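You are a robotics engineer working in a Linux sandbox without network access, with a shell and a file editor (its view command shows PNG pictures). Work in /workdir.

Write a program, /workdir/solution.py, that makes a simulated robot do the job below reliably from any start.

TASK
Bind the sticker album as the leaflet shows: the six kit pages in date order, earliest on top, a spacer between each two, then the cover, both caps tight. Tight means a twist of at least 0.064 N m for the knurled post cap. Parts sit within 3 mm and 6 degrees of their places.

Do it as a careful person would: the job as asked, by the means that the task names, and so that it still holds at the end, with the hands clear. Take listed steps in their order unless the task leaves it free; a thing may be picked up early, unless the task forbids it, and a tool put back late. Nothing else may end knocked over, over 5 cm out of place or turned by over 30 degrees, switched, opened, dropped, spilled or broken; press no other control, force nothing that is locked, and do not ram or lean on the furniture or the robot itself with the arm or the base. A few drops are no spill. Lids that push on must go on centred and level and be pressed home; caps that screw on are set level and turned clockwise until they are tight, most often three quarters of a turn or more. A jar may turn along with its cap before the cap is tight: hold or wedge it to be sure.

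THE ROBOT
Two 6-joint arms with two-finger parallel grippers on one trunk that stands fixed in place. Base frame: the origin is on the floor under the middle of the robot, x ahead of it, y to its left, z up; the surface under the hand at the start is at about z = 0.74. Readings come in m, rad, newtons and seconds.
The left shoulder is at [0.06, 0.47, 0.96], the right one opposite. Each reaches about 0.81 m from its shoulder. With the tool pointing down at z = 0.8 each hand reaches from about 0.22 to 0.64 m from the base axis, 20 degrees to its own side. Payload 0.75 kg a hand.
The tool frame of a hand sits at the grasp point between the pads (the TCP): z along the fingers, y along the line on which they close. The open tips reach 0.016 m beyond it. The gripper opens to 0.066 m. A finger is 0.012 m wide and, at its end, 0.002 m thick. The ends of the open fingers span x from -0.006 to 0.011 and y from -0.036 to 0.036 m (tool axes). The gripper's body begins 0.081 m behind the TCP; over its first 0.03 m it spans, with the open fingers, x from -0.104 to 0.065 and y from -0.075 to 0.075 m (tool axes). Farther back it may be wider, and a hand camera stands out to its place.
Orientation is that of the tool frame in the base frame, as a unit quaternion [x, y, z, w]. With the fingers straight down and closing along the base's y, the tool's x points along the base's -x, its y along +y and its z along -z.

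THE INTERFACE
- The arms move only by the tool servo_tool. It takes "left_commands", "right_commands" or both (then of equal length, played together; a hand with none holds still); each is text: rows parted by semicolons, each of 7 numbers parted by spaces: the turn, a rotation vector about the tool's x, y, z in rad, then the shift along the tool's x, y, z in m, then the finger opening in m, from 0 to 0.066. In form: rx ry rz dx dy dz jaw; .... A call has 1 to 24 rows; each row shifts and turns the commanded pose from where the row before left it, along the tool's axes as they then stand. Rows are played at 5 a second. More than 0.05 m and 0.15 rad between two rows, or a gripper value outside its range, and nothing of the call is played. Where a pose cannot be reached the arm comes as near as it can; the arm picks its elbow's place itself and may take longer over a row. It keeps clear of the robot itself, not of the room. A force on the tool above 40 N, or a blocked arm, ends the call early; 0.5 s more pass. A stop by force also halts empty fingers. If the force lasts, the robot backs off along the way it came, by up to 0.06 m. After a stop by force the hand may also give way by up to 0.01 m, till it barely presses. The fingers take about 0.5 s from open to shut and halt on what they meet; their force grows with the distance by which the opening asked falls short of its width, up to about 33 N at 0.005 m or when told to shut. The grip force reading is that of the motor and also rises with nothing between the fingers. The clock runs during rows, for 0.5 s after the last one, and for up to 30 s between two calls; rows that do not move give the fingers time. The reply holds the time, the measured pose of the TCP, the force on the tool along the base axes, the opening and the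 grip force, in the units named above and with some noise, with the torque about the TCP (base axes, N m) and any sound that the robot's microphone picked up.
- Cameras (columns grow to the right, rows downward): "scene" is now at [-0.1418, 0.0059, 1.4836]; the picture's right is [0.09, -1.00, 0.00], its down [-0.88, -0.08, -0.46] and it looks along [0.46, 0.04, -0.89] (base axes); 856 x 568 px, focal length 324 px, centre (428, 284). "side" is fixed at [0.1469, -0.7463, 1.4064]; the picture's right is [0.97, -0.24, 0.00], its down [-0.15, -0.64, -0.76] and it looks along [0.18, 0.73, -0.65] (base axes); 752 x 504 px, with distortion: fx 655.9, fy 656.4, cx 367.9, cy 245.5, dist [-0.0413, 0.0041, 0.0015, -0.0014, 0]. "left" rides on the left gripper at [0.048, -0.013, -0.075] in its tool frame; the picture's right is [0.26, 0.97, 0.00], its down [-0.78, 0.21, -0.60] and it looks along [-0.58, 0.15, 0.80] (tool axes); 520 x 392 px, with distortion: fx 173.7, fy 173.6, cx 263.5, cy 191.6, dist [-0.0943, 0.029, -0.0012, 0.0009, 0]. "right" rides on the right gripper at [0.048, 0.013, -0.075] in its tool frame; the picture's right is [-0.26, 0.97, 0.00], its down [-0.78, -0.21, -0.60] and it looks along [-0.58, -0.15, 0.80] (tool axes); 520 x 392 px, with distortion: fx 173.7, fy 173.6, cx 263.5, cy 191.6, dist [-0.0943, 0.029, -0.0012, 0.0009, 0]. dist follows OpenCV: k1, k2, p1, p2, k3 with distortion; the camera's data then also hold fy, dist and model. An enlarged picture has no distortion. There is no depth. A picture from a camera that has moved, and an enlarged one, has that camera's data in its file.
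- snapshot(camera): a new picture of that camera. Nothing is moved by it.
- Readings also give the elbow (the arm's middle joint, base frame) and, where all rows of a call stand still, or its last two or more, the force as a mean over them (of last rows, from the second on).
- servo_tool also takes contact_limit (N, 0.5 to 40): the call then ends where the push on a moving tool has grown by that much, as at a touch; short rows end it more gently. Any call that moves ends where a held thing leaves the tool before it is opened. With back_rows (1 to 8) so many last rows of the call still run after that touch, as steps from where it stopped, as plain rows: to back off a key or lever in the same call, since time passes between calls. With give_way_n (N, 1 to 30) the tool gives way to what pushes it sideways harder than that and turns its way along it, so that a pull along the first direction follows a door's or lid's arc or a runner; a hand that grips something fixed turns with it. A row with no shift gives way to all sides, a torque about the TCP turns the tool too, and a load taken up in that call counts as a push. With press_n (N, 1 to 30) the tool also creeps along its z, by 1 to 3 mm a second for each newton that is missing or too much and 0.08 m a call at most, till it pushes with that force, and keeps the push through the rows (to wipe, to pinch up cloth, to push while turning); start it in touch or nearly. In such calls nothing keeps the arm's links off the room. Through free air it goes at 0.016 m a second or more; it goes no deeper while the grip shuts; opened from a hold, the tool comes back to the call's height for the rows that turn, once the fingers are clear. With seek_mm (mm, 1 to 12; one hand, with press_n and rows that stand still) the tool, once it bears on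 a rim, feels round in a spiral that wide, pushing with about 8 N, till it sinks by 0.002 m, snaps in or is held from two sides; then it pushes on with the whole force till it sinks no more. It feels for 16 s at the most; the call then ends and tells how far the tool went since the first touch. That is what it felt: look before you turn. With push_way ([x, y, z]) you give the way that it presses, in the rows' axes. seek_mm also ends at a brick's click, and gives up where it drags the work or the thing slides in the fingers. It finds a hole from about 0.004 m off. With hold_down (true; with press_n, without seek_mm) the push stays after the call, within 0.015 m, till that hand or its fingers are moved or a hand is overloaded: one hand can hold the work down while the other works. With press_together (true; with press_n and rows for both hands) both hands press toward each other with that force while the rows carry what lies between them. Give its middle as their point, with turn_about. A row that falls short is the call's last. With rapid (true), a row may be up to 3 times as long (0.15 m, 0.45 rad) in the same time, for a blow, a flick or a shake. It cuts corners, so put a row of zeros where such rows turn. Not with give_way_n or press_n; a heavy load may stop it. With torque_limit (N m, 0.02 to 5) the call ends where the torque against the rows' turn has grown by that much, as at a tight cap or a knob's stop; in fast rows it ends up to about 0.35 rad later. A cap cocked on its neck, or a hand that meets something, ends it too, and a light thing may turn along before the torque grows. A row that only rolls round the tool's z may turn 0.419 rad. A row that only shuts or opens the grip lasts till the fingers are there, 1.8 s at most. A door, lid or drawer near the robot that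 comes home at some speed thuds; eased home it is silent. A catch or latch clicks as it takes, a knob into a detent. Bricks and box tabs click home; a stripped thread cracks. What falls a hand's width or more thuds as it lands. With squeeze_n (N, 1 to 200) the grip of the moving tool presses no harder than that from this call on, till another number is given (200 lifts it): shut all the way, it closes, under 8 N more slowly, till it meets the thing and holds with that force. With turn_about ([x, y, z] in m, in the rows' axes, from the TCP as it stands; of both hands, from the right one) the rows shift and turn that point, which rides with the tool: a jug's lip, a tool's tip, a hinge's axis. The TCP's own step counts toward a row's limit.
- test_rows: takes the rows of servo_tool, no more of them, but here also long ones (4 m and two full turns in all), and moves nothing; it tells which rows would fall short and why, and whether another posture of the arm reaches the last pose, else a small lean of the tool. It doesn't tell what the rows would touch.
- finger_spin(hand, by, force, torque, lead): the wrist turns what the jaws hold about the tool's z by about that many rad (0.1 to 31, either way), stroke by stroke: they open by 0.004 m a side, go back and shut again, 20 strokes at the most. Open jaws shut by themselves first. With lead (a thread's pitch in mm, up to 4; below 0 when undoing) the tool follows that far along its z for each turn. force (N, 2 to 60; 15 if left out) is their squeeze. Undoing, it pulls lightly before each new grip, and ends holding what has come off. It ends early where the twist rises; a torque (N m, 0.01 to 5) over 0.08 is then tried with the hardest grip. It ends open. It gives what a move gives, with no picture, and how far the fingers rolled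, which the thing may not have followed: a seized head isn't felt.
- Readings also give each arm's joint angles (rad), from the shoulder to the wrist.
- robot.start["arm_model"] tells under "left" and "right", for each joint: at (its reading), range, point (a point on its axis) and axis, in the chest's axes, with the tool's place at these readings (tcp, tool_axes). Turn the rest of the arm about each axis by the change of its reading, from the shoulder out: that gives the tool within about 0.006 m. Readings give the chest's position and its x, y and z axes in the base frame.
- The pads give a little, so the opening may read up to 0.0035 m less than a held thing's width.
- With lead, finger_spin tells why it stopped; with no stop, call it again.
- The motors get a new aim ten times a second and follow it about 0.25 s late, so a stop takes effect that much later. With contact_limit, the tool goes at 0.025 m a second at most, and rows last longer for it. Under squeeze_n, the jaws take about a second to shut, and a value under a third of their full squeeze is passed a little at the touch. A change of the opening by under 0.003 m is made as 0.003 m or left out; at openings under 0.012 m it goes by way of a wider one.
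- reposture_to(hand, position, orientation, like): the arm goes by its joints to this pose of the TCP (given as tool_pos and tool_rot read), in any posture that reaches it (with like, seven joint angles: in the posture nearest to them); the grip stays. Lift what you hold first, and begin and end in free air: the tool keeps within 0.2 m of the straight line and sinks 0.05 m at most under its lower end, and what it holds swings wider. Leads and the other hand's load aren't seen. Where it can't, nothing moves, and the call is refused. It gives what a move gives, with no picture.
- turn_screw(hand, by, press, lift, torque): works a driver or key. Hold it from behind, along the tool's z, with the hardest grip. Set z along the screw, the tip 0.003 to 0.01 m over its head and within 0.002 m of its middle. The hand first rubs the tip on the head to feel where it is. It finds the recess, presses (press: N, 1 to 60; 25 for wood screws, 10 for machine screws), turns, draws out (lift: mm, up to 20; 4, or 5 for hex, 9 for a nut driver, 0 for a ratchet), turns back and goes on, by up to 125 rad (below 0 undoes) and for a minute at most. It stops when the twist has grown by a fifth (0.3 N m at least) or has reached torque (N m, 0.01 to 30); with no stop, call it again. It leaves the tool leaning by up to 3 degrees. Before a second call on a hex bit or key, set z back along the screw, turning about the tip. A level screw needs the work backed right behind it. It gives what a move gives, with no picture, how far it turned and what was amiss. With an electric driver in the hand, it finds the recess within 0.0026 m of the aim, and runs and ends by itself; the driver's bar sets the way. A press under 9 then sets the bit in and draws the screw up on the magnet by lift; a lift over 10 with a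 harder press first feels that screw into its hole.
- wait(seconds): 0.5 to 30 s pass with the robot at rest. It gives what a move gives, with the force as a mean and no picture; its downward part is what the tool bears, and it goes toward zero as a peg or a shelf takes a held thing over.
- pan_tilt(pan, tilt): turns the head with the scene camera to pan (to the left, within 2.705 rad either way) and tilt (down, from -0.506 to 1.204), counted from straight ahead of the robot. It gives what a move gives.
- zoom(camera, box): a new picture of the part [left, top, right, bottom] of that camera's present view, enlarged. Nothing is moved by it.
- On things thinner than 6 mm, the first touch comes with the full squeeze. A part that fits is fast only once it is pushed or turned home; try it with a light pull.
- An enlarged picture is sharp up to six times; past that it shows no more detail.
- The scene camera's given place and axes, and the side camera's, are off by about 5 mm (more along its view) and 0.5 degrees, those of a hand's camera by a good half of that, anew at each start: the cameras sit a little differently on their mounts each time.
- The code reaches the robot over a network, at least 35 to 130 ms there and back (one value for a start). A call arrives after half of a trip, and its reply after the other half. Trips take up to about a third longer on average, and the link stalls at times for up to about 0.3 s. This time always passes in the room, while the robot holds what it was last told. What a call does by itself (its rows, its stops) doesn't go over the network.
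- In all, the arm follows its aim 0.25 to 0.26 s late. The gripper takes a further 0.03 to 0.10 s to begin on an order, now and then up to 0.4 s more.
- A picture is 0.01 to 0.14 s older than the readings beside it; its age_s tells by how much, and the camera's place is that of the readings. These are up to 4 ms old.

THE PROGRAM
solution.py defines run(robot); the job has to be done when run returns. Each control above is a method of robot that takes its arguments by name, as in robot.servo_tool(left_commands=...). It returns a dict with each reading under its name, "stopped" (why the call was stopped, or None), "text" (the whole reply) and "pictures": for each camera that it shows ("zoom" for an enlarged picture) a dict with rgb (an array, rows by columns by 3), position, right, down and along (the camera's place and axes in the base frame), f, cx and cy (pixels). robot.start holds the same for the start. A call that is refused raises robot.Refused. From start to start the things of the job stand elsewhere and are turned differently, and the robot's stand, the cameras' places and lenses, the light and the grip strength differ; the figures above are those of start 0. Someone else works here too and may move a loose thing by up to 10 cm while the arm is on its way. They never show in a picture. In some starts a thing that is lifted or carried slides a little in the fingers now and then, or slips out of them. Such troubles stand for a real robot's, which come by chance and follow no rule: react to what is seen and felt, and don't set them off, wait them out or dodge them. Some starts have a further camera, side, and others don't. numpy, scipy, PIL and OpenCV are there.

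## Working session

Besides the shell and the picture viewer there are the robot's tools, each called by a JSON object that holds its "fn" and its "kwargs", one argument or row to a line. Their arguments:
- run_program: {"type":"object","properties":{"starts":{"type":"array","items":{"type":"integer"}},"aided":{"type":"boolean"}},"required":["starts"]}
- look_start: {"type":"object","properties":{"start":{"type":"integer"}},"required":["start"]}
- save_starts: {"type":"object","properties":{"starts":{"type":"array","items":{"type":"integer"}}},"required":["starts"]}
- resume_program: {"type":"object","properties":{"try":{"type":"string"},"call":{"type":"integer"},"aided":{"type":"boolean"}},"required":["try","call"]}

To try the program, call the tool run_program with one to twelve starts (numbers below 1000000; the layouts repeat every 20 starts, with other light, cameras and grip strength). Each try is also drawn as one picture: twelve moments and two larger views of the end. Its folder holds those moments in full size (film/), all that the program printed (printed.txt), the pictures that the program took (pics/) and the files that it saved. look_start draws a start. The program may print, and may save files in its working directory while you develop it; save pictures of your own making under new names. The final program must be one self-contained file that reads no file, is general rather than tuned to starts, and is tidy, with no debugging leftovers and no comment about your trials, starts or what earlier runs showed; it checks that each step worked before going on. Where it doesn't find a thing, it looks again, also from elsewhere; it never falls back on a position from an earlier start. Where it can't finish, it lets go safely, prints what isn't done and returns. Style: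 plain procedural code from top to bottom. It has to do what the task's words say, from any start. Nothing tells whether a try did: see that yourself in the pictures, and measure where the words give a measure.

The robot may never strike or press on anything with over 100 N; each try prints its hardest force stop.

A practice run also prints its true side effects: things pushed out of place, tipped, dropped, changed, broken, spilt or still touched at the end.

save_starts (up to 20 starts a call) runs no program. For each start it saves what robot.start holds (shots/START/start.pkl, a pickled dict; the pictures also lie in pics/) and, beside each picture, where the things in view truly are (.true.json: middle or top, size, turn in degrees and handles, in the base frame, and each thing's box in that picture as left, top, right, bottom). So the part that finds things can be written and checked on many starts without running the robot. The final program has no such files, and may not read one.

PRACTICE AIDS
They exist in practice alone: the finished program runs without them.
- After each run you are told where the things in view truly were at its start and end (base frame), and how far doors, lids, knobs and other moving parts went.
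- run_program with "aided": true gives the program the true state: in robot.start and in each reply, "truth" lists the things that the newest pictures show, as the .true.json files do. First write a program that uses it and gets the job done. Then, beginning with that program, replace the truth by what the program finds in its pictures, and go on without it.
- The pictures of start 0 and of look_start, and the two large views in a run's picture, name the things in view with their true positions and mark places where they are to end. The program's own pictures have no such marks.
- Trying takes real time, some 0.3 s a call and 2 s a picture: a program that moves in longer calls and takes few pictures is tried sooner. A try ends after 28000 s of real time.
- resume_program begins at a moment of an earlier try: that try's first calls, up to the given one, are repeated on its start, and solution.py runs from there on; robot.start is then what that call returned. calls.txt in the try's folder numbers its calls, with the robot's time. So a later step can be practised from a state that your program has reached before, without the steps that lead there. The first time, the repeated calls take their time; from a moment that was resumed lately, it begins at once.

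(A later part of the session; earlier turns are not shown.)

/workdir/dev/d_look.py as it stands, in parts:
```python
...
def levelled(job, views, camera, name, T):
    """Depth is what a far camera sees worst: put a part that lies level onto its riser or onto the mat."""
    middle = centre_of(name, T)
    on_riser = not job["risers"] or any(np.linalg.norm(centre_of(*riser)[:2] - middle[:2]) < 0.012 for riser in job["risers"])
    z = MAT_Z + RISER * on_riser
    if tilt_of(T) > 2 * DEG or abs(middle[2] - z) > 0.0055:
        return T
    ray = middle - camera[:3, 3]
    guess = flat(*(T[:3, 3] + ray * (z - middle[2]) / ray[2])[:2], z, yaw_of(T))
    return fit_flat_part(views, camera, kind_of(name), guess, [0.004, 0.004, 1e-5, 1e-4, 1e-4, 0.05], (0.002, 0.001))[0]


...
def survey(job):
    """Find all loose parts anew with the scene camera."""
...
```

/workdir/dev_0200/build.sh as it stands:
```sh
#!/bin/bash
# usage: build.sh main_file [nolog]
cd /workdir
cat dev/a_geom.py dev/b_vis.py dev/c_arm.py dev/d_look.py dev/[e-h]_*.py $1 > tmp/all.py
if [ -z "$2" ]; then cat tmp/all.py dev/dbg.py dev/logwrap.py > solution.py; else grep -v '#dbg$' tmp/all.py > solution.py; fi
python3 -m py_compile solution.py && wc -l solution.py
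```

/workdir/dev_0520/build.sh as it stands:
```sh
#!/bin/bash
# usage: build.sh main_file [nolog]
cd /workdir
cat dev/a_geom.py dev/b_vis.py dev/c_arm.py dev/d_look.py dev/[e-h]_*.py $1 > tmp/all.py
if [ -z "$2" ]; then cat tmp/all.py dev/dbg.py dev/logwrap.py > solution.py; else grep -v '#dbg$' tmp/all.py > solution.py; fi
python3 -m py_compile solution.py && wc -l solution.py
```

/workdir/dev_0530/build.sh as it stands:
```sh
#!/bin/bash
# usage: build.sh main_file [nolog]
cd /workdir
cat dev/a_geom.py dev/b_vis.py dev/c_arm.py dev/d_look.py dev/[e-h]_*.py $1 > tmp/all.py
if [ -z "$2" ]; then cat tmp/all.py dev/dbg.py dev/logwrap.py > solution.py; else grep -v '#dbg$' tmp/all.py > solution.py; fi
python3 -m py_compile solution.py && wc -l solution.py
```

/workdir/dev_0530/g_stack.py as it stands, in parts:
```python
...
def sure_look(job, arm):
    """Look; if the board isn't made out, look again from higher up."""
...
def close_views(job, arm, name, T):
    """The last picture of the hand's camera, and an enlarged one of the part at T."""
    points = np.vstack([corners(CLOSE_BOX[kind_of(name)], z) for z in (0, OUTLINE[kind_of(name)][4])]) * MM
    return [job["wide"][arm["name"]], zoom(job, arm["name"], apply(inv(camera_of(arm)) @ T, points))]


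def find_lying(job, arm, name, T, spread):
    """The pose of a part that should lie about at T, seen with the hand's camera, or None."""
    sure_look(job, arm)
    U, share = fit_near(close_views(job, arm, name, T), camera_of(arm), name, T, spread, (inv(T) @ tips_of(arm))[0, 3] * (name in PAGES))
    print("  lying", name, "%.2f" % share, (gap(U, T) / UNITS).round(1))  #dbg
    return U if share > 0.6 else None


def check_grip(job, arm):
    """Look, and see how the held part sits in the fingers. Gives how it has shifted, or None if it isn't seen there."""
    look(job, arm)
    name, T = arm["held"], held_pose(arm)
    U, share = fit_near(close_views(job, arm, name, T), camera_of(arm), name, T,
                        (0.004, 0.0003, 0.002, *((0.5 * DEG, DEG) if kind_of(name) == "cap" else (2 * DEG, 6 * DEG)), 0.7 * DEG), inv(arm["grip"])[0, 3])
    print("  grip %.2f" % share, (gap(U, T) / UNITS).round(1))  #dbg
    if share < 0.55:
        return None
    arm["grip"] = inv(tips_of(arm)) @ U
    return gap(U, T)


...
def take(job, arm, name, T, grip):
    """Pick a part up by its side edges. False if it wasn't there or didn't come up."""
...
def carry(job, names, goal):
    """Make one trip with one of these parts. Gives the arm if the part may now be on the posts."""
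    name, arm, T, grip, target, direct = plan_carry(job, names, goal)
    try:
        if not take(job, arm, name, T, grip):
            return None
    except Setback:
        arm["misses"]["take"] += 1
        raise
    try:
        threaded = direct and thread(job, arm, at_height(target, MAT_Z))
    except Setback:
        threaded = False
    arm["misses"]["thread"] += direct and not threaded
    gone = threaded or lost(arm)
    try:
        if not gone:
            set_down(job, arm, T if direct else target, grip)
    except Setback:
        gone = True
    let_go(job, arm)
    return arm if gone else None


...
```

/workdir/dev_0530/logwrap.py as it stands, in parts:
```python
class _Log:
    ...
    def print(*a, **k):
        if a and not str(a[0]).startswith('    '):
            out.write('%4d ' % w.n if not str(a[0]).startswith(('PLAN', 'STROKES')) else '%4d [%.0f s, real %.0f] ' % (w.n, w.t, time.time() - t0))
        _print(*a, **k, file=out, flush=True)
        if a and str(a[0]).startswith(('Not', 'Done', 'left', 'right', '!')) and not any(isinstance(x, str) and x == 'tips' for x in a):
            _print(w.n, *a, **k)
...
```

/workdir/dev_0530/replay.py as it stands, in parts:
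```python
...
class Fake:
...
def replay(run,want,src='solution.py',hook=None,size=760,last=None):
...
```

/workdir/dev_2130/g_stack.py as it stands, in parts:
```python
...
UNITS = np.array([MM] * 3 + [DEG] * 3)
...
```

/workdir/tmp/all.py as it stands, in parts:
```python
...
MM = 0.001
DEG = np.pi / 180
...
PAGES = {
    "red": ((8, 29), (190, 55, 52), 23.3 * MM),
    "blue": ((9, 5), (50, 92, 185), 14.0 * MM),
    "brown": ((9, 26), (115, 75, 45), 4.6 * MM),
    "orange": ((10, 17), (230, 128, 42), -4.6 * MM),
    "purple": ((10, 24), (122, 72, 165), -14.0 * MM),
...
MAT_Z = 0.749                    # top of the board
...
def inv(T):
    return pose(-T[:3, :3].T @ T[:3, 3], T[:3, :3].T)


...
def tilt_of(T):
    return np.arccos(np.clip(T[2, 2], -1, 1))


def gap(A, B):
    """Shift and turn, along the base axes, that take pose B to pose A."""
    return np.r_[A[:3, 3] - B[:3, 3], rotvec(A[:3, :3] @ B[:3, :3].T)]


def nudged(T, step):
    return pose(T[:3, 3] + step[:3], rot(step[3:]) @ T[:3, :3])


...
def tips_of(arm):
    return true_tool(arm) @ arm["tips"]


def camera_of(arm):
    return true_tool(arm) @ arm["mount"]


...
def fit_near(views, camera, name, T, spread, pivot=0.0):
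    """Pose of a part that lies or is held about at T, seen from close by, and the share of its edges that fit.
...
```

```bash
cd /workdir; awk '$1>=135' runs/042_start2003/debug.txt | grep -v " look \|cap score" | cut -c1-330 | head -150
```

```text
 138   grip 1.00 [-0.   0.1 -0.  -0.  -0.  -0. ]
 141   lined False [-0.3 -1.  -1.2  0.   0.  -0.1]
 144   lined False [ 0.5  0.7 -0.1 -0.1 -0.1  0.4]
 147   lined False [-0.2 -0.2 -2.1 -0.2  0.   0.2]
 150   lined False [ 0.4  0.3  0.1 -0.  -0.1  0. ]
 152   grip 1.00 [ 0. -0. -0. -0.  0. -0.]
 152   lined True [-0.   0.4 -0.3  0.  -0.1  0.1]
 156   grip 1.00 [ 0.  0. -0. -0.  0.  0.]
 156 TAP purple 0 0.0045 [-0.4  0.1 36.  -0.1  0.1 -0.1] [-0.8 -0.1 35.7 -0.1  0.  -0.1] [-0.3  1.7  0.3]
 160 SEATED purple 1.00 [ 0.  -0.2  0.8 -0.   0.  -0.1]
 160 On the posts: purple
 160 [172 s, real 317] PLAN spacer 2 left cost 13.2 x 0 pitch 6 (array([-0.09, -0.12,  0.  ]), -90)
 167   lying spacer 2 0.95 [-0.   0.   0.2 -0.1 -0.4  0. ]
 167   over [ 3.3 -4.5 14.8 -0.4 -0.4 -0.2]
 172   lying spacer 2 0.93 [-0.   0.  -0.  -0.1 -0.4 -0. ]
 172   over [ 1.4 -0.7 10.3  0.  -0.3 -0.1]
 173   sunk [-0.  -0.7  0.7 -0.2 -0.4 -0.2] extra 0.0 [ 0.7 -0.7  1. ]
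 174   width 55.5
 177   grip 0.95 [ 0.2 -0.  -0.1  0.1 -0.4  0.2]
 181   grip 0.96 [-0.   0.  -0.  -0.1 -0.1  0. ]
 186   grip 1.00 [ 0.  -0.  -0.  -0.  -0.1  0. ]
 190   sunk [-1.6  0.6 -0.9  0.4  0.3 -0. ] extra 0.0 [-2.8  3.8  1. ]
 195   parts cover [ 129. -132.    8.] [-0.  0. -0.]; spacer 0 [ -93. -119.    7.] [ 1.  1. 90.]; spacer 1 [-100. -210.    8.] [-0.  0. -0.]; spacer 2 [-100.  300.    8.] [ 0. -0.  0.]; spacer 3 [-100. -300.    8.] [-0. -0.  0.]; orange [129.  44.   8.] [-0.  0. -0.]; red [129. 132.   8.] [-0.  0.  0.]; blue [ 129. -308.    8.] 
 195 [212 s, real 400] PLAN spacer 0 left cost 1.7 x 0 pitch 27 direct yaws -90 -0 d 568
 202   lying spacer 0 0.20 [-1.8 -0.4  4.9 -3.1 -1.2 -0.8]
 206   parts cover [ 129. -132.    8.] [-0.  0. -0.]; spacer 0 [-130. -140.    8.] [ 1.  1. 87.]; spacer 1 [-100. -210.    8.] [-0.  0. -0.]; spacer 2 [-100.  300.    8.] [ 0. -0.  0.]; spacer 3 [-100. -300.    8.] [-0. -0.  0.]; orange [129.  44.   8.] [-0.  0. -0.]; red [129. 132.   8.] [-0.  0.  0.]; blue [ 129. -308.    8.] 
 206 [236 s, real 441] PLAN spacer 2 left cost 13.3 x 0 pitch 3 (array([-0.09, -0.11,  0.  ]), -90)
 213   lying spacer 2 0.95 [-0.1  0.1  0.2  0.1 -0.5 -0.1]
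 213   over [ 1.4 -1.7 13.  -0.2 -0.6  0.2]
 218   lying spacer 2 0.93 [ 0.1 -0.1 -0.1  0.  -0.4 -0. ]
 218   over [ 0.5 -0.5  9.5 -0.1 -0.1 -0. ]
 219   sunk [-0.8 -0.2 -0.   0.1 -0.1 -0.2] extra 0.0 [-0.2 -0.2  2.3]
 220   width 55.5
 223   grip 0.98 [ 0.  -0.  -0.2 -0.2 -0.6  0.1]
 227   grip 1.00 [-0.   0.1  0.1  0.1  0.5 -0.2]
 232   grip 0.98 [-0.   0.   0.  -0.  -0.1  0. ]
 236   sunk [-0.4 -0.3 -0.2 -0.   0.1  0.3] extra 0.0 [ 1.  -1.8  1.2]
 241   parts cover [ 129. -132.    8.] [-0.  0. -0.]; spacer 0 [-130. -140.    8.] [ 1.  1. 87.]; spacer 1 [ -92. -110.    7.] [ 0.  1. 91.]; spacer 2 [-100. -210.    8.] [-0.  0. -0.]; spacer 3 [-100. -300.    8.] [-0. -0.  0.]; orange [129.  44.   8.] [-0.  0. -0.]; red [129. 132.   8.] [-0.  0.  0.]; blue [ 129. -308.    8.] 
 241 [284 s, real 522] PLAN spacer 1 left cost 1.8 x 0 pitch 27 direct yaws -90 -0 d 568
 248   lying spacer 1 0.55 [ 1.9  4.7 -1.9  3.2 -0.1 -0.6]
 252   parts cover [ 129. -132.    8.] [-0.  0. -0.]; spacer 0 [-130. -140.    8.] [ 1.  1. 87.]; spacer 1 [ -92. -110.    7.] [ 0.  1. 91.]; spacer 2 [-100. -210.    8.] [-0. -0.  0.]; spacer 3 [-100. -300.    8.] [-0. -0.  0.]; orange [129.  44.   8.] [-0.  0. -0.]; red [129. 132.   8.] [-0.  0.  0.]; blue [ 129. -308.    8.] 
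 252 [309 s, real 562] PLAN spacer 1 left cost 1.8 x 0 pitch 27 direct yaws -90 -0 d 568
 259   lying spacer 1 0.55 [ 1.9  4.8 -2.   3.1 -0.2 -0.4]
 263   parts cover [ 129. -132.    8.] [-0.  0. -0.]; spacer 0 [-130. -140.    8.] [ 1.  1. 87.]; spacer 1 [ -92. -110.    7.] [ 0.  1. 91.]; spacer 2 [-100. -210.    8.] [-0. -0. -0.]; spacer 3 [-100. -300.    8.] [-0. -0.  0.]; orange [129.  44.   8.] [-0.  0. -0.]; red [129. 132.   8.] [-0.  0.  0.]; blue [ 129. -308.    8.] 
 263 [334 s, real 599] PLAN spacer 1 left cost 1.8 x 0 pitch 27 direct yaws -90 -0 d 568
 270   lying spacer 1 0.55 [ 1.7  4.9 -1.9  3.2 -0.1 -0.5]
 274   parts cover [ 129. -132.    8.] [-0.  0. -0.]; spacer 0 [-130. -140.    8.] [ 1.  1. 87.]; spacer 1 [ -92. -110.    7.] [ 0.  1. 91.]; spacer 2 [-100. -210.    8.] [-0. -0.  0.]; spacer 3 [-100. -300.    8.] [-0. -0.  0.]; orange [129.  44.   8.] [-0.  0. -0.]; red [129. 132.   8.] [-0.  0.  0.]; blue [ 129. -308.    8.] 
 274 [359 s, real 636] PLAN spacer 1 left cost 1.8 x 0 pitch 27 direct yaws -90 -0 d 568
 281   lying spacer 1 0.56 [ 1.8  5.  -2.   3.1 -0.2 -0.5]
 285   parts cover [ 129. -132.    8.] [-0.  0. -0.]; spacer 0 [-130. -140.    8.] [ 1.  1. 87.]; spacer 1 [ -92. -110.    7.] [ 0.  1. 91.]; spacer 2 [-100. -210.    8.] [-0.  0. -0.]; spacer 3 [-100. -300.    8.] [-0. -0.  0.]; orange [129.  44.   8.] [-0.  0. -0.]; red [129. 132.   8.] [-0.  0.  0.]; blue [ 129. -308.    8.] 
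 285 [384 s, real 676] PLAN spacer 1 left cost 1.8 x 0 pitch 27 direct yaws -90 -0 d 568
 292   lying spacer 1 0.55 [ 1.8  4.9 -1.9  3.2 -0.1 -0.5]
 296   parts cover [ 129. -132.    8.] [-0.  0. -0.]; spacer 0 [-130. -140.    8.] [ 1.  1. 87.]; spacer 1 [ -92. -110.    7.] [ 0.  1. 91.]; spacer 2 [-100. -210.    8.] [-0.  0. -0.]; spacer 3 [-100. -300.    8.] [-0. -0.  0.]; orange [129.  44.   8.] [-0.  0. -0.]; red [129. 132.   8.] [-0.  0.  0.]; blue [ 129. -308.    8.] 
 296 [410 s, real 715] PLAN spacer 1 left cost 1.8 x 0 pitch 27 direct yaws -90 -0 d 568
 303   lying spacer 1 0.55 [ 1.9  4.8 -1.8  2.3  1.3 -1.3]
 307   parts cover [ 129. -132.    8.] [-0.  0. -0.]; spacer 0 [-130. -140.    8.] [ 1.  1. 87.]; spacer 1 [ -92. -110.    7.] [ 0.  1. 91.]; spacer 2 [-100. -210.    8.] [-0.  0. -0.]; spacer 3 [-100. -300.    8.] [-0. -0.  0.]; orange [129.  44.   8.] [-0.  0. -0.]; red [129. 132.   8.] [-0.  0.  0.]; blue [ 129. -308.    8.] 
 307 [435 s, real 755] PLAN spacer 1 left cost 1.8 x 0 pitch 27 direct yaws -90 -0 d 569
 314   lying spacer 1 0.55 [ 1.8  4.9 -1.9  3.2 -0.1 -0.5]
 318   parts cover [ 129. -132.    8.] [-0.  0. -0.]; spacer 0 [-130. -140.    8.] [ 1.  1. 87.]; spacer 1 [ -92. -110.    7.] [ 0.  1. 91.]; spacer 2 [-100. -210.    8.] [-0. -0. -0.]; spacer 3 [-100. -300.    8.] [-0. -0.  0.]; orange [129.  44.   8.] [-0.  0. -0.]; red [129. 132.   8.] [-0.  0.  0.]; blue [ 129. -308.    8.] 
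 318 [460 s, real 793] PLAN spacer 1 left cost 1.8 x 0 pitch 27 direct yaws -90 -0 d 569
 325   lying spacer 1 0.55 [ 1.7  4.9 -1.4  3.1 -0.2 -0.5]
 329   parts cover [ 129. -132.    8.] [-0.  0. -0.]; spacer 0 [-130. -140.    8.] [ 1.  1. 87.]; spacer 1 [ -92. -110.    7.] [ 0.  1. 91.]; spacer 2 [-100. -210.    8.] [-0.  0. -0.]; spacer 3 [-100. -300.    8.] [-0. -0.  0.]; orange [129.  44.   8.] [-0.  0. -0.]; red [129. 132.   8.] [-0.  0.  0.]; blue [ 129. -308.    8.] 
 329 [484 s, real 829] PLAN spacer 1 left cost 1.8 x 0 pitch 27 direct yaws -90 -0 d 569
 336   lying spacer 1 0.55 [ 1.9  4.8 -2.   3.1 -0.1 -0.5]
 340   parts cover [ 129. -132.    8.] [-0.  0. -0.]; spacer 0 [-130. -140.    8.] [ 1.  1. 87.]; spacer 1 [ -92. -110.    7.] [ 0.  1. 91.]; spacer 2 [-100. -210.    8.] [-0.  0. -0.]; spacer 3 [-100. -300.    8.] [-0. -0.  0.]; orange [129.  44.   8.] [-0.  0. -0.]; red [129. 132.   8.] [-0.  0.  0.]; blue [ 129. -308.    8.] 
 340 Stopped: the spacer could not be put on the posts
 340 Not done: putting on spacer, putting on orange, putting on spacer, putting on brown, putting on spacer, putting on blue, putting on spacer, putting on red, putting on cover, putting on cap, putting on cap, tightening the caps
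END sim 508 real 868
```

```bash
cd /workdir && for s in 2024 2009 2011; do echo "== $s"; python3 dev/sum.py 042_start$s | cut -c1-220; done 2>&1 | head -120
```

```text
== 2024
== 042_start2024

 16 [13/ 50] green left cost 17.3 x -70 pitch 0 (([-0.15, 0.15, 0. ]), 89) : o
 47 [63/ 135] green right cost 2.4 x -70 pitch 0 -> 89 -1 d 568 : o l l l T 1.00 [ 0. 0.8 0.1 0.2 -0. 0.4]
 86 [117/ 207] spacer 4 right cost 2.6 x 0 pitch 18 -> -1 -1 d 573 : o o l l T 0.85 [ 0. 0.3 -0.1 0.2 -0.1 -0.5]
 127 [161/ 293] purple right cost 0.3 x -70 pitch 9 -> -1 -1 d 549 : o l l T 1.00 [ 0. 0.3 -0.8 0.2 -0.1 0.1]
 166 [197/ 356] spacer 1 right cost 5.1 x 0 pitch 27 -> -1 -1 d 552 : o l l l T 0.82 [ 0. 0.5 0.9 0.1 -1.6 0.3]
 207 [242/ 446] orange right cost 2.3 x -85 pitch 24 -> -1 -1 d 504 : o l T 1.00 [0. 0.8 0.9 0.3 0. 0.1]
 240 [274/ 500] spacer 2 right cost 6.9 x 0 pitch 18 -> -1 -1 d 574 : o o l l T 0.88 [ 0. 0.7 1. 0.1 -0.3 -0. ]
 281 [318/ 587] brown left cost 9.7 x -70 pitch 15 (([0.13, 0.04, 0.01]), -1) : o
 311 [350/ 651] brown right cost 2.3 x -85 pitch 24 -> -1 -1 d 503 : o l T 1.00 [ 0. 0. 0.3 -0. -0.1 -0. ]
 344 [394/ 725] spacer 1 left cost 10.4 x 0 pitch 6 (([-0.1 , 0.12, 0.01]), 19) : o o
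 379 [431/ 809] spacer 0 right cost 2.4 x 0 pitch 21 -> 19 -1 d 566 : o l l l l T 0.82 [ 0. -0.9 0.3 -0.2 -0.3 0.4]
 426 [491/ 936] blue right cost 0.2 x -70 pitch 9 -> -1 -1 d 548 : o l l l T l l l T 1.00 [ 0. -0.4 0.4 0.1 -0.1 -0.3]
 488 [548/ 1053] spacer 1 left cost 10.5 x 0 pitch 9 (([-0.1 , 0.12, 0.01]), 19) : o
 518 [580/ 1123] spacer 0 right cost 2.3 x 0 pitch 21 -> 19 -1 d 566 : o l l l T 0.90 [ 0. -1. 0.3 -0. -0.3 -0.3]
 557 [634/ 1223] red left cost 9.0 x -115 pitch 36 -> -1 -1 d 578 : o o l l l l l T 1.00 [ 0. -1.1 -0. 0.1 -0.1 -0.5]
 610 [687/ 1333] cover right cost 0.3 x -65 pitch 9 -> -1 -1 d 551 : o l T 1.00 [ 0. -1.1 -0.3 -0.1 0.4 -0.4]
 643 [719/ 1399] cap 1 right cost 1.3 x 2 pitch 21 -> 90 45 d 562 : LYING0.16
 654 [732/ 1429] cap 1 right cost 1.2 x 2 pitch 21 -> 60 45 d 562 : o l l T cap 1.00 [-0.34 0.36 34.37 -0.07
 690 [776/ 1544] cap 0 right cost 0.7 x 1 pitch 15 -> 90 30 d 559 : o l l T cap 0.92 [-0.21 -0.28 34.84 0.06
 727 [810/ 1619] STROKES right pitch 28 from 95 to -20 worst 0.4 : 3.68:0. 3.36:0.01 3.04:-0.01 2.72:-0. 2.40:-0.03 LOOK0.29@768 2.08:0.01 1.76:-0.01 1.44:0. 1.13:0.02 0.81:0. 0.49:0. 0.17:0.04 0.04:0.11 -0.04:0.13 -0.12
 836 [992/ 2717] STROKES right pitch 32 from 90 to -10 worst 0.6 : LOOK0.14@838 3.72:0. 3.44:0.01 3.17:-0.01 2.89:-0.02 2.61:0.01 2.33:0.01 2.06:-0.04 1.78:-0.02 1.50:-0.03 1.22:-0.08 0.94:-0.04 0.67:0. 0.39:0. 0.11:-0.0
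== 2009
== 042_start2009

 16 [14/ 49] green left cost 17.3 x -70 pitch 0 (([-0.15, -0.04, 0. ]), -89) : o
 47 [64/ 135] green right cost 4.1 x -70 pitch 0 -> -89 1 d 523 : o l l T 1.00 [0. 0.5 0.6 0.4 0.1 0.1]
 83 [117/ 209] spacer 0 right cost 0.7 x 0 pitch 6 -> 1 1 d 567 : o o l T T 0.85 [-0. 1.1 -0.2 -0.2 -0.3 0. ]
 126 [163/ 298] purple right cost 0.2 x -70 pitch 9 -> 1 1 d 506 : o o l l l T 1.00 [ 0. 0.1 -0.2 0.2 -0.1 0. ]
 170 [206/ 367] spacer 3 right cost 1.1 x 0 pitch 6 -> 1 1 d 567 : o l T 0.85 [ 0. 0.2 -0.9 -0.3 -0. 0. ]
 204 [245/ 442] orange right cost 0.5 x -70 pitch 12 -> 1 1 d 499 : o l l l T 1.00 [ 0. 0.8 0.3 0.3 -0. 0.4]
 248 [287/ 509] spacer 1 right cost 1.3 x 0 pitch 6 -> 0 1 d 567 : o o l l l l l T 0.90 [ 0. 0.9 0.4 -0.1 -0.3 0.4]
 298 [342/ 624] brown left cost 10.1 x -100 pitch 18 (([0.13, 0.04, 0.01]), 0) : o
 328 [376/ 691] brown right cost 0.5 x -70 pitch 12 -> 0 1 d 499 : o l T 1.00 [ 0. 0. -0.1 0.2 -0.1 0.2]
 361 [420/ 764] spacer 0 left cost 9.1 x 0 pitch 0 (([-0.1 , 0.12, 0.01]), 0) : o
 392 [456/ 843] spacer 0 right cost 1.2 x 0 pitch 6 -> 0 1 d 567 : o l T 0.88 [ 0. 0.7 0. -0.3 -0.1 -0.9]
 426 [505/ 940] blue right cost 0.2 x -70 pitch 9 -> 1 1 d 507 : o o l T 1.00 [ 0. 0.9 1. 0.3 -0. 0.4]
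 464 [542/ 1011] spacer 1 left cost 9.1 x 0 pitch 0 (([-0.1 , 0.12, 0.01]), 0) : o
 494 [576/ 1092] spacer 0 right cost 1.3 x 0 pitch 6 -> -0 1 d 567 : o l T T 0.85 [ 0. 0.4 0.1 -0.4 0.1 -0.2]
 531 [628/ 1187] red right cost 6.0 x -100 pitch 33 -> 1 1 d 431 : o o l l l l l l l T 1.00 [ 0. -0.3 0.2 0.1 -0. -0.7]
 591 [688/ 1299] cover right cost 0.3 x -65 pitch 9 -> 1 1 d 510 : o l T 1.00 [ 0. 0.3 -0.3 -0.1 0.3 0. ]
 624 [721/ 1365] cap 1 right cost 1.1 x 1 pitch 9 -> 90 45 d 564 : o l l l T cap 1.00 [-0.3 0.48 35.1 0.07
 665 [760/ 1462] cap 0 right cost 1.7 x 0 pitch 3 -> 60 15 d 564 : o l l l T cap 1.00 [-0.35 -0.06 35.02 -0.04
 706 [800/ 1574] STROKES right pitch 4 from 95 to -55 worst 1.0 : 3.58:0. 3.17:0. 2.75:-0.05 2.33:-0.04 1.92:0. 1.50:-0. 1.08:0. 0.67:-0.04 0.25:-0.04 0.04:-0.01 -0.04:0.11 -0.12:0.12 -0.21:0.13 cap 0.70 [ 0.44 -0.49 31.
 819 [996/ 2479] STROKES right pitch 16 from 95 to -20 worst 0.4 : 3.68:0. 3.36:0.02 3.04:0.03 2.72:0. 2.40:0.04 2.08:-0.04 1.76:-0.03 1.44:0.01 1.13:0.02 0.81:0.02 0.49:-0.02 0.17:0. 0.04:0.03 -0.04:0.14 -0.12:0.12 -0.2
== 2011
== 042_start2011

 16 [13/ 47] green left cost 11.9 x -70 pitch 9 (([-0.06, 0.05, 0. ]), 0) : o
 47 [62/ 134] green right cost 0.4 x -70 pitch 9 -> 0 0 d 539 : o l l l l l T 1.00 [ 0. 0.1 -0.3 0.4 -0.1 0.1]
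 94 [122/ 219] spacer 2 right cost 1.1 x 0 pitch 21 -> 0 0 d 565 : o l l l T 0.85 [ 0. 0.1 -0.3 -0.2 0.1 -0.2]
 133 [165/ 299] purple right cost 0.2 x -70 pitch 9 -> 0 0 d 546 : o l T T 1.00 [ 0. 0. 0.8 0.3 -0. -0.3]
 171 [200/ 355] spacer 1 right cost 3.3 x 0 pitch 18 -> 0 0 d 574 : o o l l l l T 0.88 [ 0. 0.5 0.5 -0.1 -0.8 0.2]
 218 [247/ 448] orange right cost 1.3 x -85 pitch 21 -> 0 0 d 502 : o l T 1.00 [ 0. -0.3 0.5 0.3 0. -0.2]
 251 [279/ 502] spacer 3 right cost 7.3 x 0 pitch 18 -> 0 0 d 573 : o o l l l T 0.82 [ 0. -0.4 0.5 0.1 -0.1 -0.2]
 295 [325/ 597] brown left cost 11.8 x -70 pitch 9 (([-0.06, 0.05, 0. ]), 0) : o
 326 [358/ 663] brown right cost 0.4 x -70 pitch 9 -> 0 0 d 546 : o o l l l T 0.54 [ 0. -2.6 -3. -0.9 1.4 -1. ] 1.00 [ 0. -0.4 0.2 0.1 -0.1 0.3]
 390 [442/ 800] spacer 1 left cost 8.5 x 0 pitch 9 (([-0.1 , 0.12, 0.01]), 0) : o o
 425 [479/ 878] spacer 1 right cost 1.1 x 0 pitch 21 -> -0 0 d 565 : o l T 0.85 [ 0. -0.5 0.9 -0.1 0.3 -0.2]
 458 [525/ 970] blue right cost 0.1 x -70 pitch 9 -> 0 0 d 546 : o l l T 1.00 [ 0. -0.1 0.4 0.2 -0. -0.2]
 495 [560/ 1035] spacer 0 left cost 8.6 x 0 pitch 9 (([-0.1 , 0.12, 0.01]), 0) : o
 525 [592/ 1106] spacer 0 right cost 1.1 x 0 pitch 21 -> -0 0 d 565 : o l l l T T 0.85 [ 0. -0.1 0.4 -0.3 -0.1 -0.5]
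 570 [648/ 1204] red left cost 12.1 x -70 pitch 15 (([-0.06, 0.05, 0. ]), 0) : o
 600 [681/ 1281] red right cost 0.4 x -70 pitch 9 -> 0 0 d 546 : o l l l l T 1.00 [ 0. 0.2 0.4 0.5 -0.1 -0. ]
 646 [734/ 1378] cover right cost 0.2 x -65 pitch 9 -> 0 0 d 550 : o l T 1.00 [ 0. 0.2 0.4 -0.1 0.4 -0.2]
 679 [764/ 1432] cap 1 right cost 1.4 x 2 pitch 21 -> 90 30 d 565 : o o l l l T cap 0.97 [-0.13 0.31 34.99 0.12
 723 [804/ 1535] cap 0 right cost 0.7 x 1 pitch 15 -> 30 30 d 563 : o l l T cap 0.97 [-0.22 -0.02 35.09 -0.06
 759 [837/ 1616] STROKES right pitch 28 from 90 to -25 worst 0.5 : 3.68:0. 3.36:-0.03 3.04:0. 2.72:-0.01 2.40:0.03 2.08:-0.02 1.76:-0.02 1.44:0.02 1.13:0. 0.81:-0.01 0.49:-0.02 0.17:-0.02 0.04:0.12 -0.04:0.1 -0.12:0.13 -
 859 [1006/ 2674] STROKES right pitch 32 from 85 to -15 worst 0.6 : 3.72:0. 3.44:-0.01 3.17:-0.01 2.89:0.03 2.61:-0.01 2.33:-0.04 2.06:0.02 1.78:0.01 1.50:0.02 1.22:-0.04 0.94:0.01 0.67:0. 0.39:-0.02 0.11:0. 0.03:0.05 -0
```

```bash
cd /workdir && python3 - <<'E'
p='dev/d_look.py'; s=open(p).read()
old='''    if tilt_of(T) > 2 * DEG or abs(middle[2] - z) > 0.0055:
        return T
'''
new='''    slack = 2 if name == "spacer" else 1
    if tilt_of(T) > 2 * DEG * slack or abs(middle[2] - z) > 0.0055 * slack:
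        return T
'''
assert old in s; s=s.replace(old,new)
old='''"""Depth is what a far camera sees worst: put a part that lies level onto its riser or onto the mat."""'''
new='''"""Put a part that lies level onto its riser or onto the mat: a far camera sees depth badly, a small part's worst."""'''
assert old in s; s=s.replace(old,new)
open(p,'w').write(s)
p='dev/g_stack.py'; s=open(p).read()
old=s[s.index('def find_lying('):s.index('def check_grip(')]
new='''def find_lying(job, arm, name, T, spread):
    """The pose of a part that should lie about at T, seen with the hand's camera, or None.

    The scene camera may have misjudged its distance, so it is also sought along that camera's line of sight.
    """
    sure_look(job, arm)
    ray, pivot = T[:3, 3] - job["scene"][:3, 3], (inv(T) @ tips_of(arm))[0, 3] * (name in PAGES)
    fits = []
    for height in np.array([0, -4, 4, -8, 8, 12, 16]) * MM:
        guess = nudged(T, np.r_[ray * height / ray[2], 0, 0, 0])
        if not fits or (guess[2, 3] > MAT_Z - 0.003 and fits[-1][1] < 0.8):
            fits.append(fit_near(close_views(job, arm, name, guess), camera_of(arm), name, guess, spread, pivot))
            print("  lying", name, "%.2f" % fits[-1][1], (gap(fits[-1][0], T) / UNITS).round(1), height)  #dbg
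    U, share = max(fits, key=lambda fit: fit[1])
    return U if share > 0.6 else None


'''
s=s.replace(old,new)
old='''        if not take(job, arm, name, T, grip):
            return None
'''
new='''        if not take(job, arm, name, T, grip):
            arm["misses"]["take"] += 0.4
            return None
'''
assert old in s; s=s.replace(old,new)
open(p,'w').write(s)
E
dev/build.sh dev/main.py
awk '$1>=326 && $1<=392' runs/042_start2011/debug.txt | grep -v " look \|cap score" | cut -c1-200 | tail -32
cat runs/04[12]_start*/debug.txt runs/03[0478]_start*/debug.txt | grep " lying " | awk '{k=$3; s=($3=="spacer"||$3=="cap")?$5:$4; print k, s}' | sed 's/green\|purple\|orange\|brown\|blue\|red/page/' | sort | awk '{a[$1]=a[$1]" "$2} END{for(k in a) print k, a[k]}' | cut -c1-260
cat dev/pic.py; ls runs/042_start2003/pics | sed -n '175,215p' | tr '\n' ' '
```

```text
1707 solution.py
 326   parts cover [ 129. -132.    8.] [-0.  0.  0.]; spacer 0 [-100.  210.    8.] [ 0. -0.  0.]; spacer 1 [-100.  300.    8.] [ -0.  -0. 180.]; red [129. 132.   8.] [0. 0. 0.]; blue [ 129. -308.    8
 326 [358 s, real 663] PLAN brown right cost 0.4 x -70 pitch 9 direct yaws 0 0 d 546
 333   lying brown 1.00 [-0.1  0.2  0.5  0.1 -0.3  0.1]
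 333   over [ 1.2  1.6 15.9  0.2  0.1 -0.2]
 338   lying brown 1.00 [-0.1  0.   0.3  0.1 -0.3 -0. ]
 338   over [-0.   0.2 10.3  0.1 -0.  -0.2]
 339   sunk [ 0.1 -0.3  0.4  0.2 -0.2  0.1] extra 0.0 [-0.8  1.7  1.4]
 340   width 55.3
 343   grip 1.00 [-0.5 -0.3  0.6 -0.2 -0.3 -0.1]
 346   grip 1.00 [-0. -0. -0.  0.  0. -0.]
 351   grip 1.00 [-0.  0. -0.  0.  0.  0.]
 354   lined False [ 0.4  0.4  0.8  0.1 -0.1  0.2]
 357   lined False [ 0.5 -0.3  0.2 -0.2  0.1 -0.2]
 360   lined False [ 0.3  0.1  0.5 -0.1 -0.1  0.1]
 362   grip 1.00 [ 0.  0.  0.  0. -0.  0.]
 362   lined True [ 0.2 -0.   0.8  0.  -0.3  0. ]
 366   grip 1.00 [-0.  0.  0.  0. -0. -0.]
 366 TAP brown 0 0.0045 [-0.9  0.3 35.1  0.  -0.1  0. ] [-0.6 -0.1 35.3  0.1 -0.2  0. ] [1.2 0.1 1.3]
 370 SEATED brown 0.54 [ 0.  -2.6 -3.  -0.9  1.4 -1. ]
 372   parts cover [ 129. -132.    8.] [-0.  0.  0.]; spacer 0 [-100.  210.    8.] [ 0. -0.  0.]; spacer 1 [-100.  300.    8.] [ 0. -0. -0.]; red [129. 132.   8.] [0. 0. 0.]; blue [ 129. -308.    8.] 
 383   pressed [-0.3  0.4 18.8 -0.1  0.   0. ] [1.6 0.3 2. ]
 384   pressed [-0.9  0.  11.7 -0.3  0.1  0. ] [ 0.6 -0.3  1.8]
 385   pressed [-0.5  0.2  7.7 -0.2  0.   0.1] [0.5 0.1 1.2]
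 386   pressed [-0.4  0.2  2.2 -0.2  0.   0.1] [0.9 1.3 0.6]
 387   pressed [ 0.4  0.9  0.2 -0.1 -0.3  0.2] [-1.5 -0.4  3.7]
 390 SEATED brown 1.00 [ 0.  -0.4  0.2  0.1 -0.1  0.3]
 390 On the posts: brown
 390 [442 s, real 800] PLAN spacer 1 left cost 8.5 x 0 pitch 9 (array([-0.1 ,  0.12,  0.01]), 0)
spacer  0.20 0.55 0.55 0.55 0.55 0.55 0.55 0.55 0.55 0.56 0.85 0.87 0.87 0.87 0.87 0.87 0.87 0.87 0.89 0.89 0.89 0.89 0.89 0.89 0.89 0.89 0.89 0.89 0.89 0.89 0.89 0.91 0.91 0.91 0.91 0.93 0.93 0.93 0.93 0.93 0.93 0.93 0.93 0.93 0.93 0.93 0.93 0.93 0.95 0.95 0.
cap  0.16 0.19 0.22 0.86 0.86 0.86 0.86 0.86 0.89 0.89 0.89 0.92 0.95 0.97 0.97 0.97 0.97 0.97 1.00 1.00 1.00 1.00 1.00 1.00 1.00 1.00 1.00 1.00 1.00 1.00 1.00
page  0.92 0.93 0.93 0.94 0.94 0.96 0.96 0.96 0.96 0.98 0.98 0.98 0.98 0.98 1.00 1.00 1.00 1.00 1.00 1.00 1.00 1.00 1.00 1.00 1.00 1.00 1.00 1.00 1.00 1.00 1.00 1.00 1.00 1.00 1.00 1.00 1.00 1.00 1.00 1.00 1.00 1.00 1.00 1.00 1.00 1.00 1.00 1.00 1.00 1.00 1.00
cover  1.00 1.00 1.00 1.00 1.00 1.00 1.00 1.00 1.00 1.00 1.00 1.00 1.00 1.00
"""pic.py RUN calls(comma) [scale]: the pictures taken at these calls"""
import sys; sys.path.insert(0,'/workdir/dev'); import replay,util
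F=replay.Fake(sys.argv[1]); cs=[int(x) for x in sys.argv[2].split(',')]
fs=[F.files[min(k for k in F.files if k>=c)] for c in cs]; print([f.split('/')[-1] for f in fs])
util.sheet(fs,min(len(fs),3),'tmp/a.png',float(sys.argv[3]) if len(sys.argv)>3 else 1)
273_zoom.json 273_zoom.png 276_left.json 276_left.png 280_left.json 280_left.png 281_zoom.json 281_zoom.png 284_zoom.json 284_zoom.png 285_zoom.json 285_zoom.png 288_left.json 288_left.png 292_left.json 292_left.png 293_zoom.json 293_zoom.png 296_zoom.json 296_zoom.png 297_zoom.json 297_zoom.png 300_left.json 300_left.png 304_left.json 304_left.png 305_zoom.json 305_zoom.png 308_zoom.json 308_zoom.png 309_zoom.json 309_zoom.png 312_left.json 312_left.png 316_left.json 316_left.png 317_zoom.json 317_zoom.png 320_zoom.json 320_zoom.png 321_zoom.json 
```

```bash
cd /workdir && sed -i 's/    return U if share > 0.6 else None/    return U if share > 0.7 else None/' dev/g_stack.py && grep -n "share > 0" dev/g_stack.py && dev/build.sh dev/main.py && cat dev/replay.py dev/state.py dev/exp19.py; grep -n "^24[0-9]\|^23[6-9]" runs/042_start2003/calls.txt | cut -c1-110
```

```text
64:    return U if share > 0.7 else None
281:    return share > 0.6 and abs(miss[1]) < 0.0025 and abs(miss[2]) < 0.002 and abs(miss[5]) < 4 * DEG
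1707 solution.py
"""replay.py RUN pics(comma) [source]: feed a logged run to the code; draw the last fit on the given pictures."""
import sys,pickle,glob,os,io,contextlib; sys.path.insert(0,'/workdir/dev'); os.chdir('/workdir')
import util, numpy as np, cv2
class End(BaseException): pass
class Fake:
    class Refused(Exception): pass
    def __init__(s,run,last=10**9):
        s.start,L=pickle.load(open(f'runs/{run}/log.pkl','rb')); s.L=[e for e in L if e[1]!='note']; s.i=0; s.last=last
        fs=util.piclist(run); s.files={}
        if os.path.exists(f'runs/{run}/pics/000_left.png'): s.start['pictures']={n:util.load(f'runs/{run}/pics/000_{n}.png') for n in ('left','right','scene')}
        else: fs=fs[len(fs)-sum(e[1] in('snapshot','zoom') for e in s.L):]
        for e in s.L:
            if e[1] in('snapshot','zoom') and fs: s.files[e[0]]=fs.pop(0)
        s.num=0
    def note(s,*a): pass
    def __getattr__(s,name):
        def g(**kw):
            j=s.i
            while j<len(s.L) and s.L[j][1]!=name: j+=1
            if j>=len(s.L): raise End()
            if j!=s.i: print('!! skipped',j-s.i,'calls to reach',name)
            e=s.L[j]; s.i=j+1; r=dict(e[3]); r['pictures']={}
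            if e[0] in s.files:
                f=s.files[e[0]]; s.num=int(os.path.basename(f).split('_')[0])
                if s.num>s.last: raise End()
                p=util.load(f); p['num']=s.num; r['pictures']={'zoom' if name=='zoom' else kw['camera']:p}
            return r
        return g
def load_code(src):
    text=open(src).read().split('\n\nclass _Log:')[0]; G={}; exec(compile(text,src,'exec'),G); return G
def replay(run,want,src='solution.py',hook=None,size=760,last=None):
    G=load_code(src); draws={}
    view_of,fit_edges=G['view_of'],G['fit_edges']
    def vo(p): v=view_of(p); v['num']=p.get('num',0); return v
    def fe(views,edges,T,*a,**k):
        out=fit_edges(views,edges,T,*a,**k)
        for v in views:
            if v.get('num') in want:
                k=size/v['rgb'].shape[1]
                if v['num'] not in draws: draws[v['num']]=cv2.resize(v['rgb'].astype(np.uint8),None,fx=k,fy=k,interpolation=cv2.INTER_CUBIC); cv2.putText(draws[v['num']],str(v['num']),(5,20),0,.7,(255,255,0),2)
                im=draws[v['num']]
                for e,s,f in zip(edges,out[2],out[3]):
                    if s:
                        a,b=((G['project'](v,G['apply'](out[0],[e[:3]-e[3:6],e[:3]+e[3:6]]))+.5)*k*16-8).round().astype(int)
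                        if abs(np.r_[a,b]).max()<40000: cv2.line(im,tuple(a),tuple(b),(0,255,0) if f else (255,0,0),1,cv2.LINE_AA,4)
        return out
    G['view_of'],G['fit_edges']=vo,fe
    if hook: hook(G)
    try: G['run'](Fake(run,last or (max(want) if want else 10**9)))
    except End: pass
    return draws
if __name__=='__main__':
    want=[int(x) for x in sys.argv[2].split(',')] if len(sys.argv)>2 and sys.argv[2]!='-' else []
    d=replay(sys.argv[1],want,*sys.argv[3:4])
    if d: util.sheet([d[k] for k in want if k in d],2,'tmp/a.png')
"""state.py RUN [call]: replay a run with its own code, write the job as it was when call+1 was asked for to tmp/state_RUN.py"""
import sys,pickle,base64,zlib,io,contextlib; sys.path.insert(0,'/workdir/dev'); import replay
run=sys.argv[1]; last=int(sys.argv[2]) if len(sys.argv)>2 else 10**9
G=replay.load_code(f'runs/{run}/solution.py'); F=replay.Fake(run); F.L=[e for e in F.L if e[0]<=last]
keep={}
park=G['park']
def p(job,arm): keep['job']=job; return park(job,arm)
G['park']=p; G['print']=lambda *a,**k:None
send=G['send']
def s(job,arm,aims,**o):
    if F.i>=len(F.L): raise replay.End()
    return send(job,arm,aims,**o)
G['send']=s
try: G['run'](F)
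except replay.End: pass
job=dict(keep['job']); job.pop('robot')
import numpy as np
job['wide']={k:{**v,'rgb':np.zeros(v['rgb'].shape,np.uint8)} for k,v in job['wide'].items()}
print(F.i,len(F.L),list(job['parts']),list(job['bound']))
open(f'tmp/state_{run}.py','w').write('\n\ndef saved_job(robot):\n    import pickle, base64, zlib\n    return {**pickle.loads(zlib.decompress(base64.b64decode(%r))), "robot": robot}\n'%base64.b64encode(zlib.compress(pickle.dumps(job))))


def run(robot):
    job = saved_job(robot)
    for arm in job["arms"]:
        note_readings(arm, robot.start)
        arm["parked"] = True
    todo = list(zip(ORDER, places(job)))[len(job["bound"]):]
    name, goal = todo[0]
    try:
        assert in_place(job, job["arms"][0], name, goal)
        job["bound"][name] = goal
        for name, goal in todo[1:]:
            bind(job, name, goal)
        tighten(job)
        print("Done: the album is bound.")
    except (Unfinished, Setback, robot.Refused) as trouble:
        print("Stopped:", trouble)
        print("Not done")
    clear_hands(job)
236:236 277.7 s servo_tool
237:237 278.9 s servo_tool
238:238 280.4 s servo_tool
239:239 284.4 s servo_tool
240:240 284.4 s zoom
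241:241 284.5 s zoom
242:242 299.2 s servo_tool
243:243 299.3 s snapshot
244:244 300.8 s servo_tool
245:245 301.6 s reposture_to
246:246 302.6 s wait
247:247 302.7 s snapshot
248:248 302.8 s zoom
249:249 305.1 s servo_tool
```

```bash
cd /workdir && python3 dev/pic.py 042_start2003 240,241 0.5 && cat > tmp/t9.py <<'E'
import sys,glob; sys.path.insert(0,'tmp'); import t6, numpy as np, replay
F=replay.Fake('042_start2003'); n=lambda c:F.files[c].split('/')[-1][:-4]
first=[n(c) for c in sorted(F.files) if 13<=c<=16]; print(first)
job=t6.survey('042_start2003',first,[n(240),n(241)])
G=t6.G
G['sure_look']=lambda *a:None; G['tips_of']=G['camera_of']=lambda a:np.eye(4); G['close_views']=lambda *a:[]
G['print']=print
true=job['parts']['spacer 1']
G['fit_near']=lambda v,c,name,T,s,p:(T,0.9 if abs(T[2,3]-true[2,3])<0.002 else 0.5)
for dz in (0,0.008,-0.012,0.03): print(dz,G['find_lying'](job,{},'spacer 1',G['raised'](true,dz),None) is not None)
E
python3 tmp/t9.py
```

```text
['272_zoom.png', '273_zoom.png']
['016_scene', '017_zoom', '018_zoom']
042_start2003 272_zoom.png 11 10.4s [('spacer 0', [-255.0, -97.0, 0.0], [-0.0, -0.0, 87.0]), ('spacer 1', [-217.0, -66.0, 0.0], [-0.0, -0.0, 91.0])]
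  lying spacer 1 0.90 [0. 0. 0. 0. 0. 0.] 0.0
0 True
  lying spacer 1 0.50 [0. 0. 0. 0. 0. 0.] 0.0
  lying spacer 1 0.50 [ 2.3 -0.2 -4.   0.   0.   0. ] -0.004
  lying spacer 1 0.50 [-2.3  0.2  4.   0.   0.   0. ] 0.004
  lying spacer 1 0.90 [ 4.6 -0.3 -8.   0.   0.   0. ] -0.008
0.008 True
  lying spacer 1 0.50 [0. 0. 0. 0. 0. 0.] 0.0
  lying spacer 1 0.90 [-6.8  0.5 12.   0.   0.   0. ] 0.012
-0.012 True
  lying spacer 1 0.50 [0. 0. 0. 0. 0. 0.] 0.0
  lying spacer 1 0.50 [ 2.4 -0.2 -4.   0.   0.   0. ] -0.004
  lying spacer 1 0.50 [-2.4  0.2  4.   0.   0.   0. ] 0.004
  lying spacer 1 0.50 [ 4.8 -0.4 -8.   0.   0.   0. ] -0.008
  lying spacer 1 0.50 [-4.8  0.4  8.   0.   0.   0. ] 0.008
  lying spacer 1 0.50 [-7.2  0.5 12.   0.   0.   0. ] 0.012
  lying spacer 1 0.50 [-9.6  0.7 16.   0.   0.   0. ] 0.016
0.03 False
```

```bash
cd /workdir; rm -rf dev_0635; cp -r dev dev_0635; dev/build.sh dev/main.py
```

```text
1707 solution.py
```

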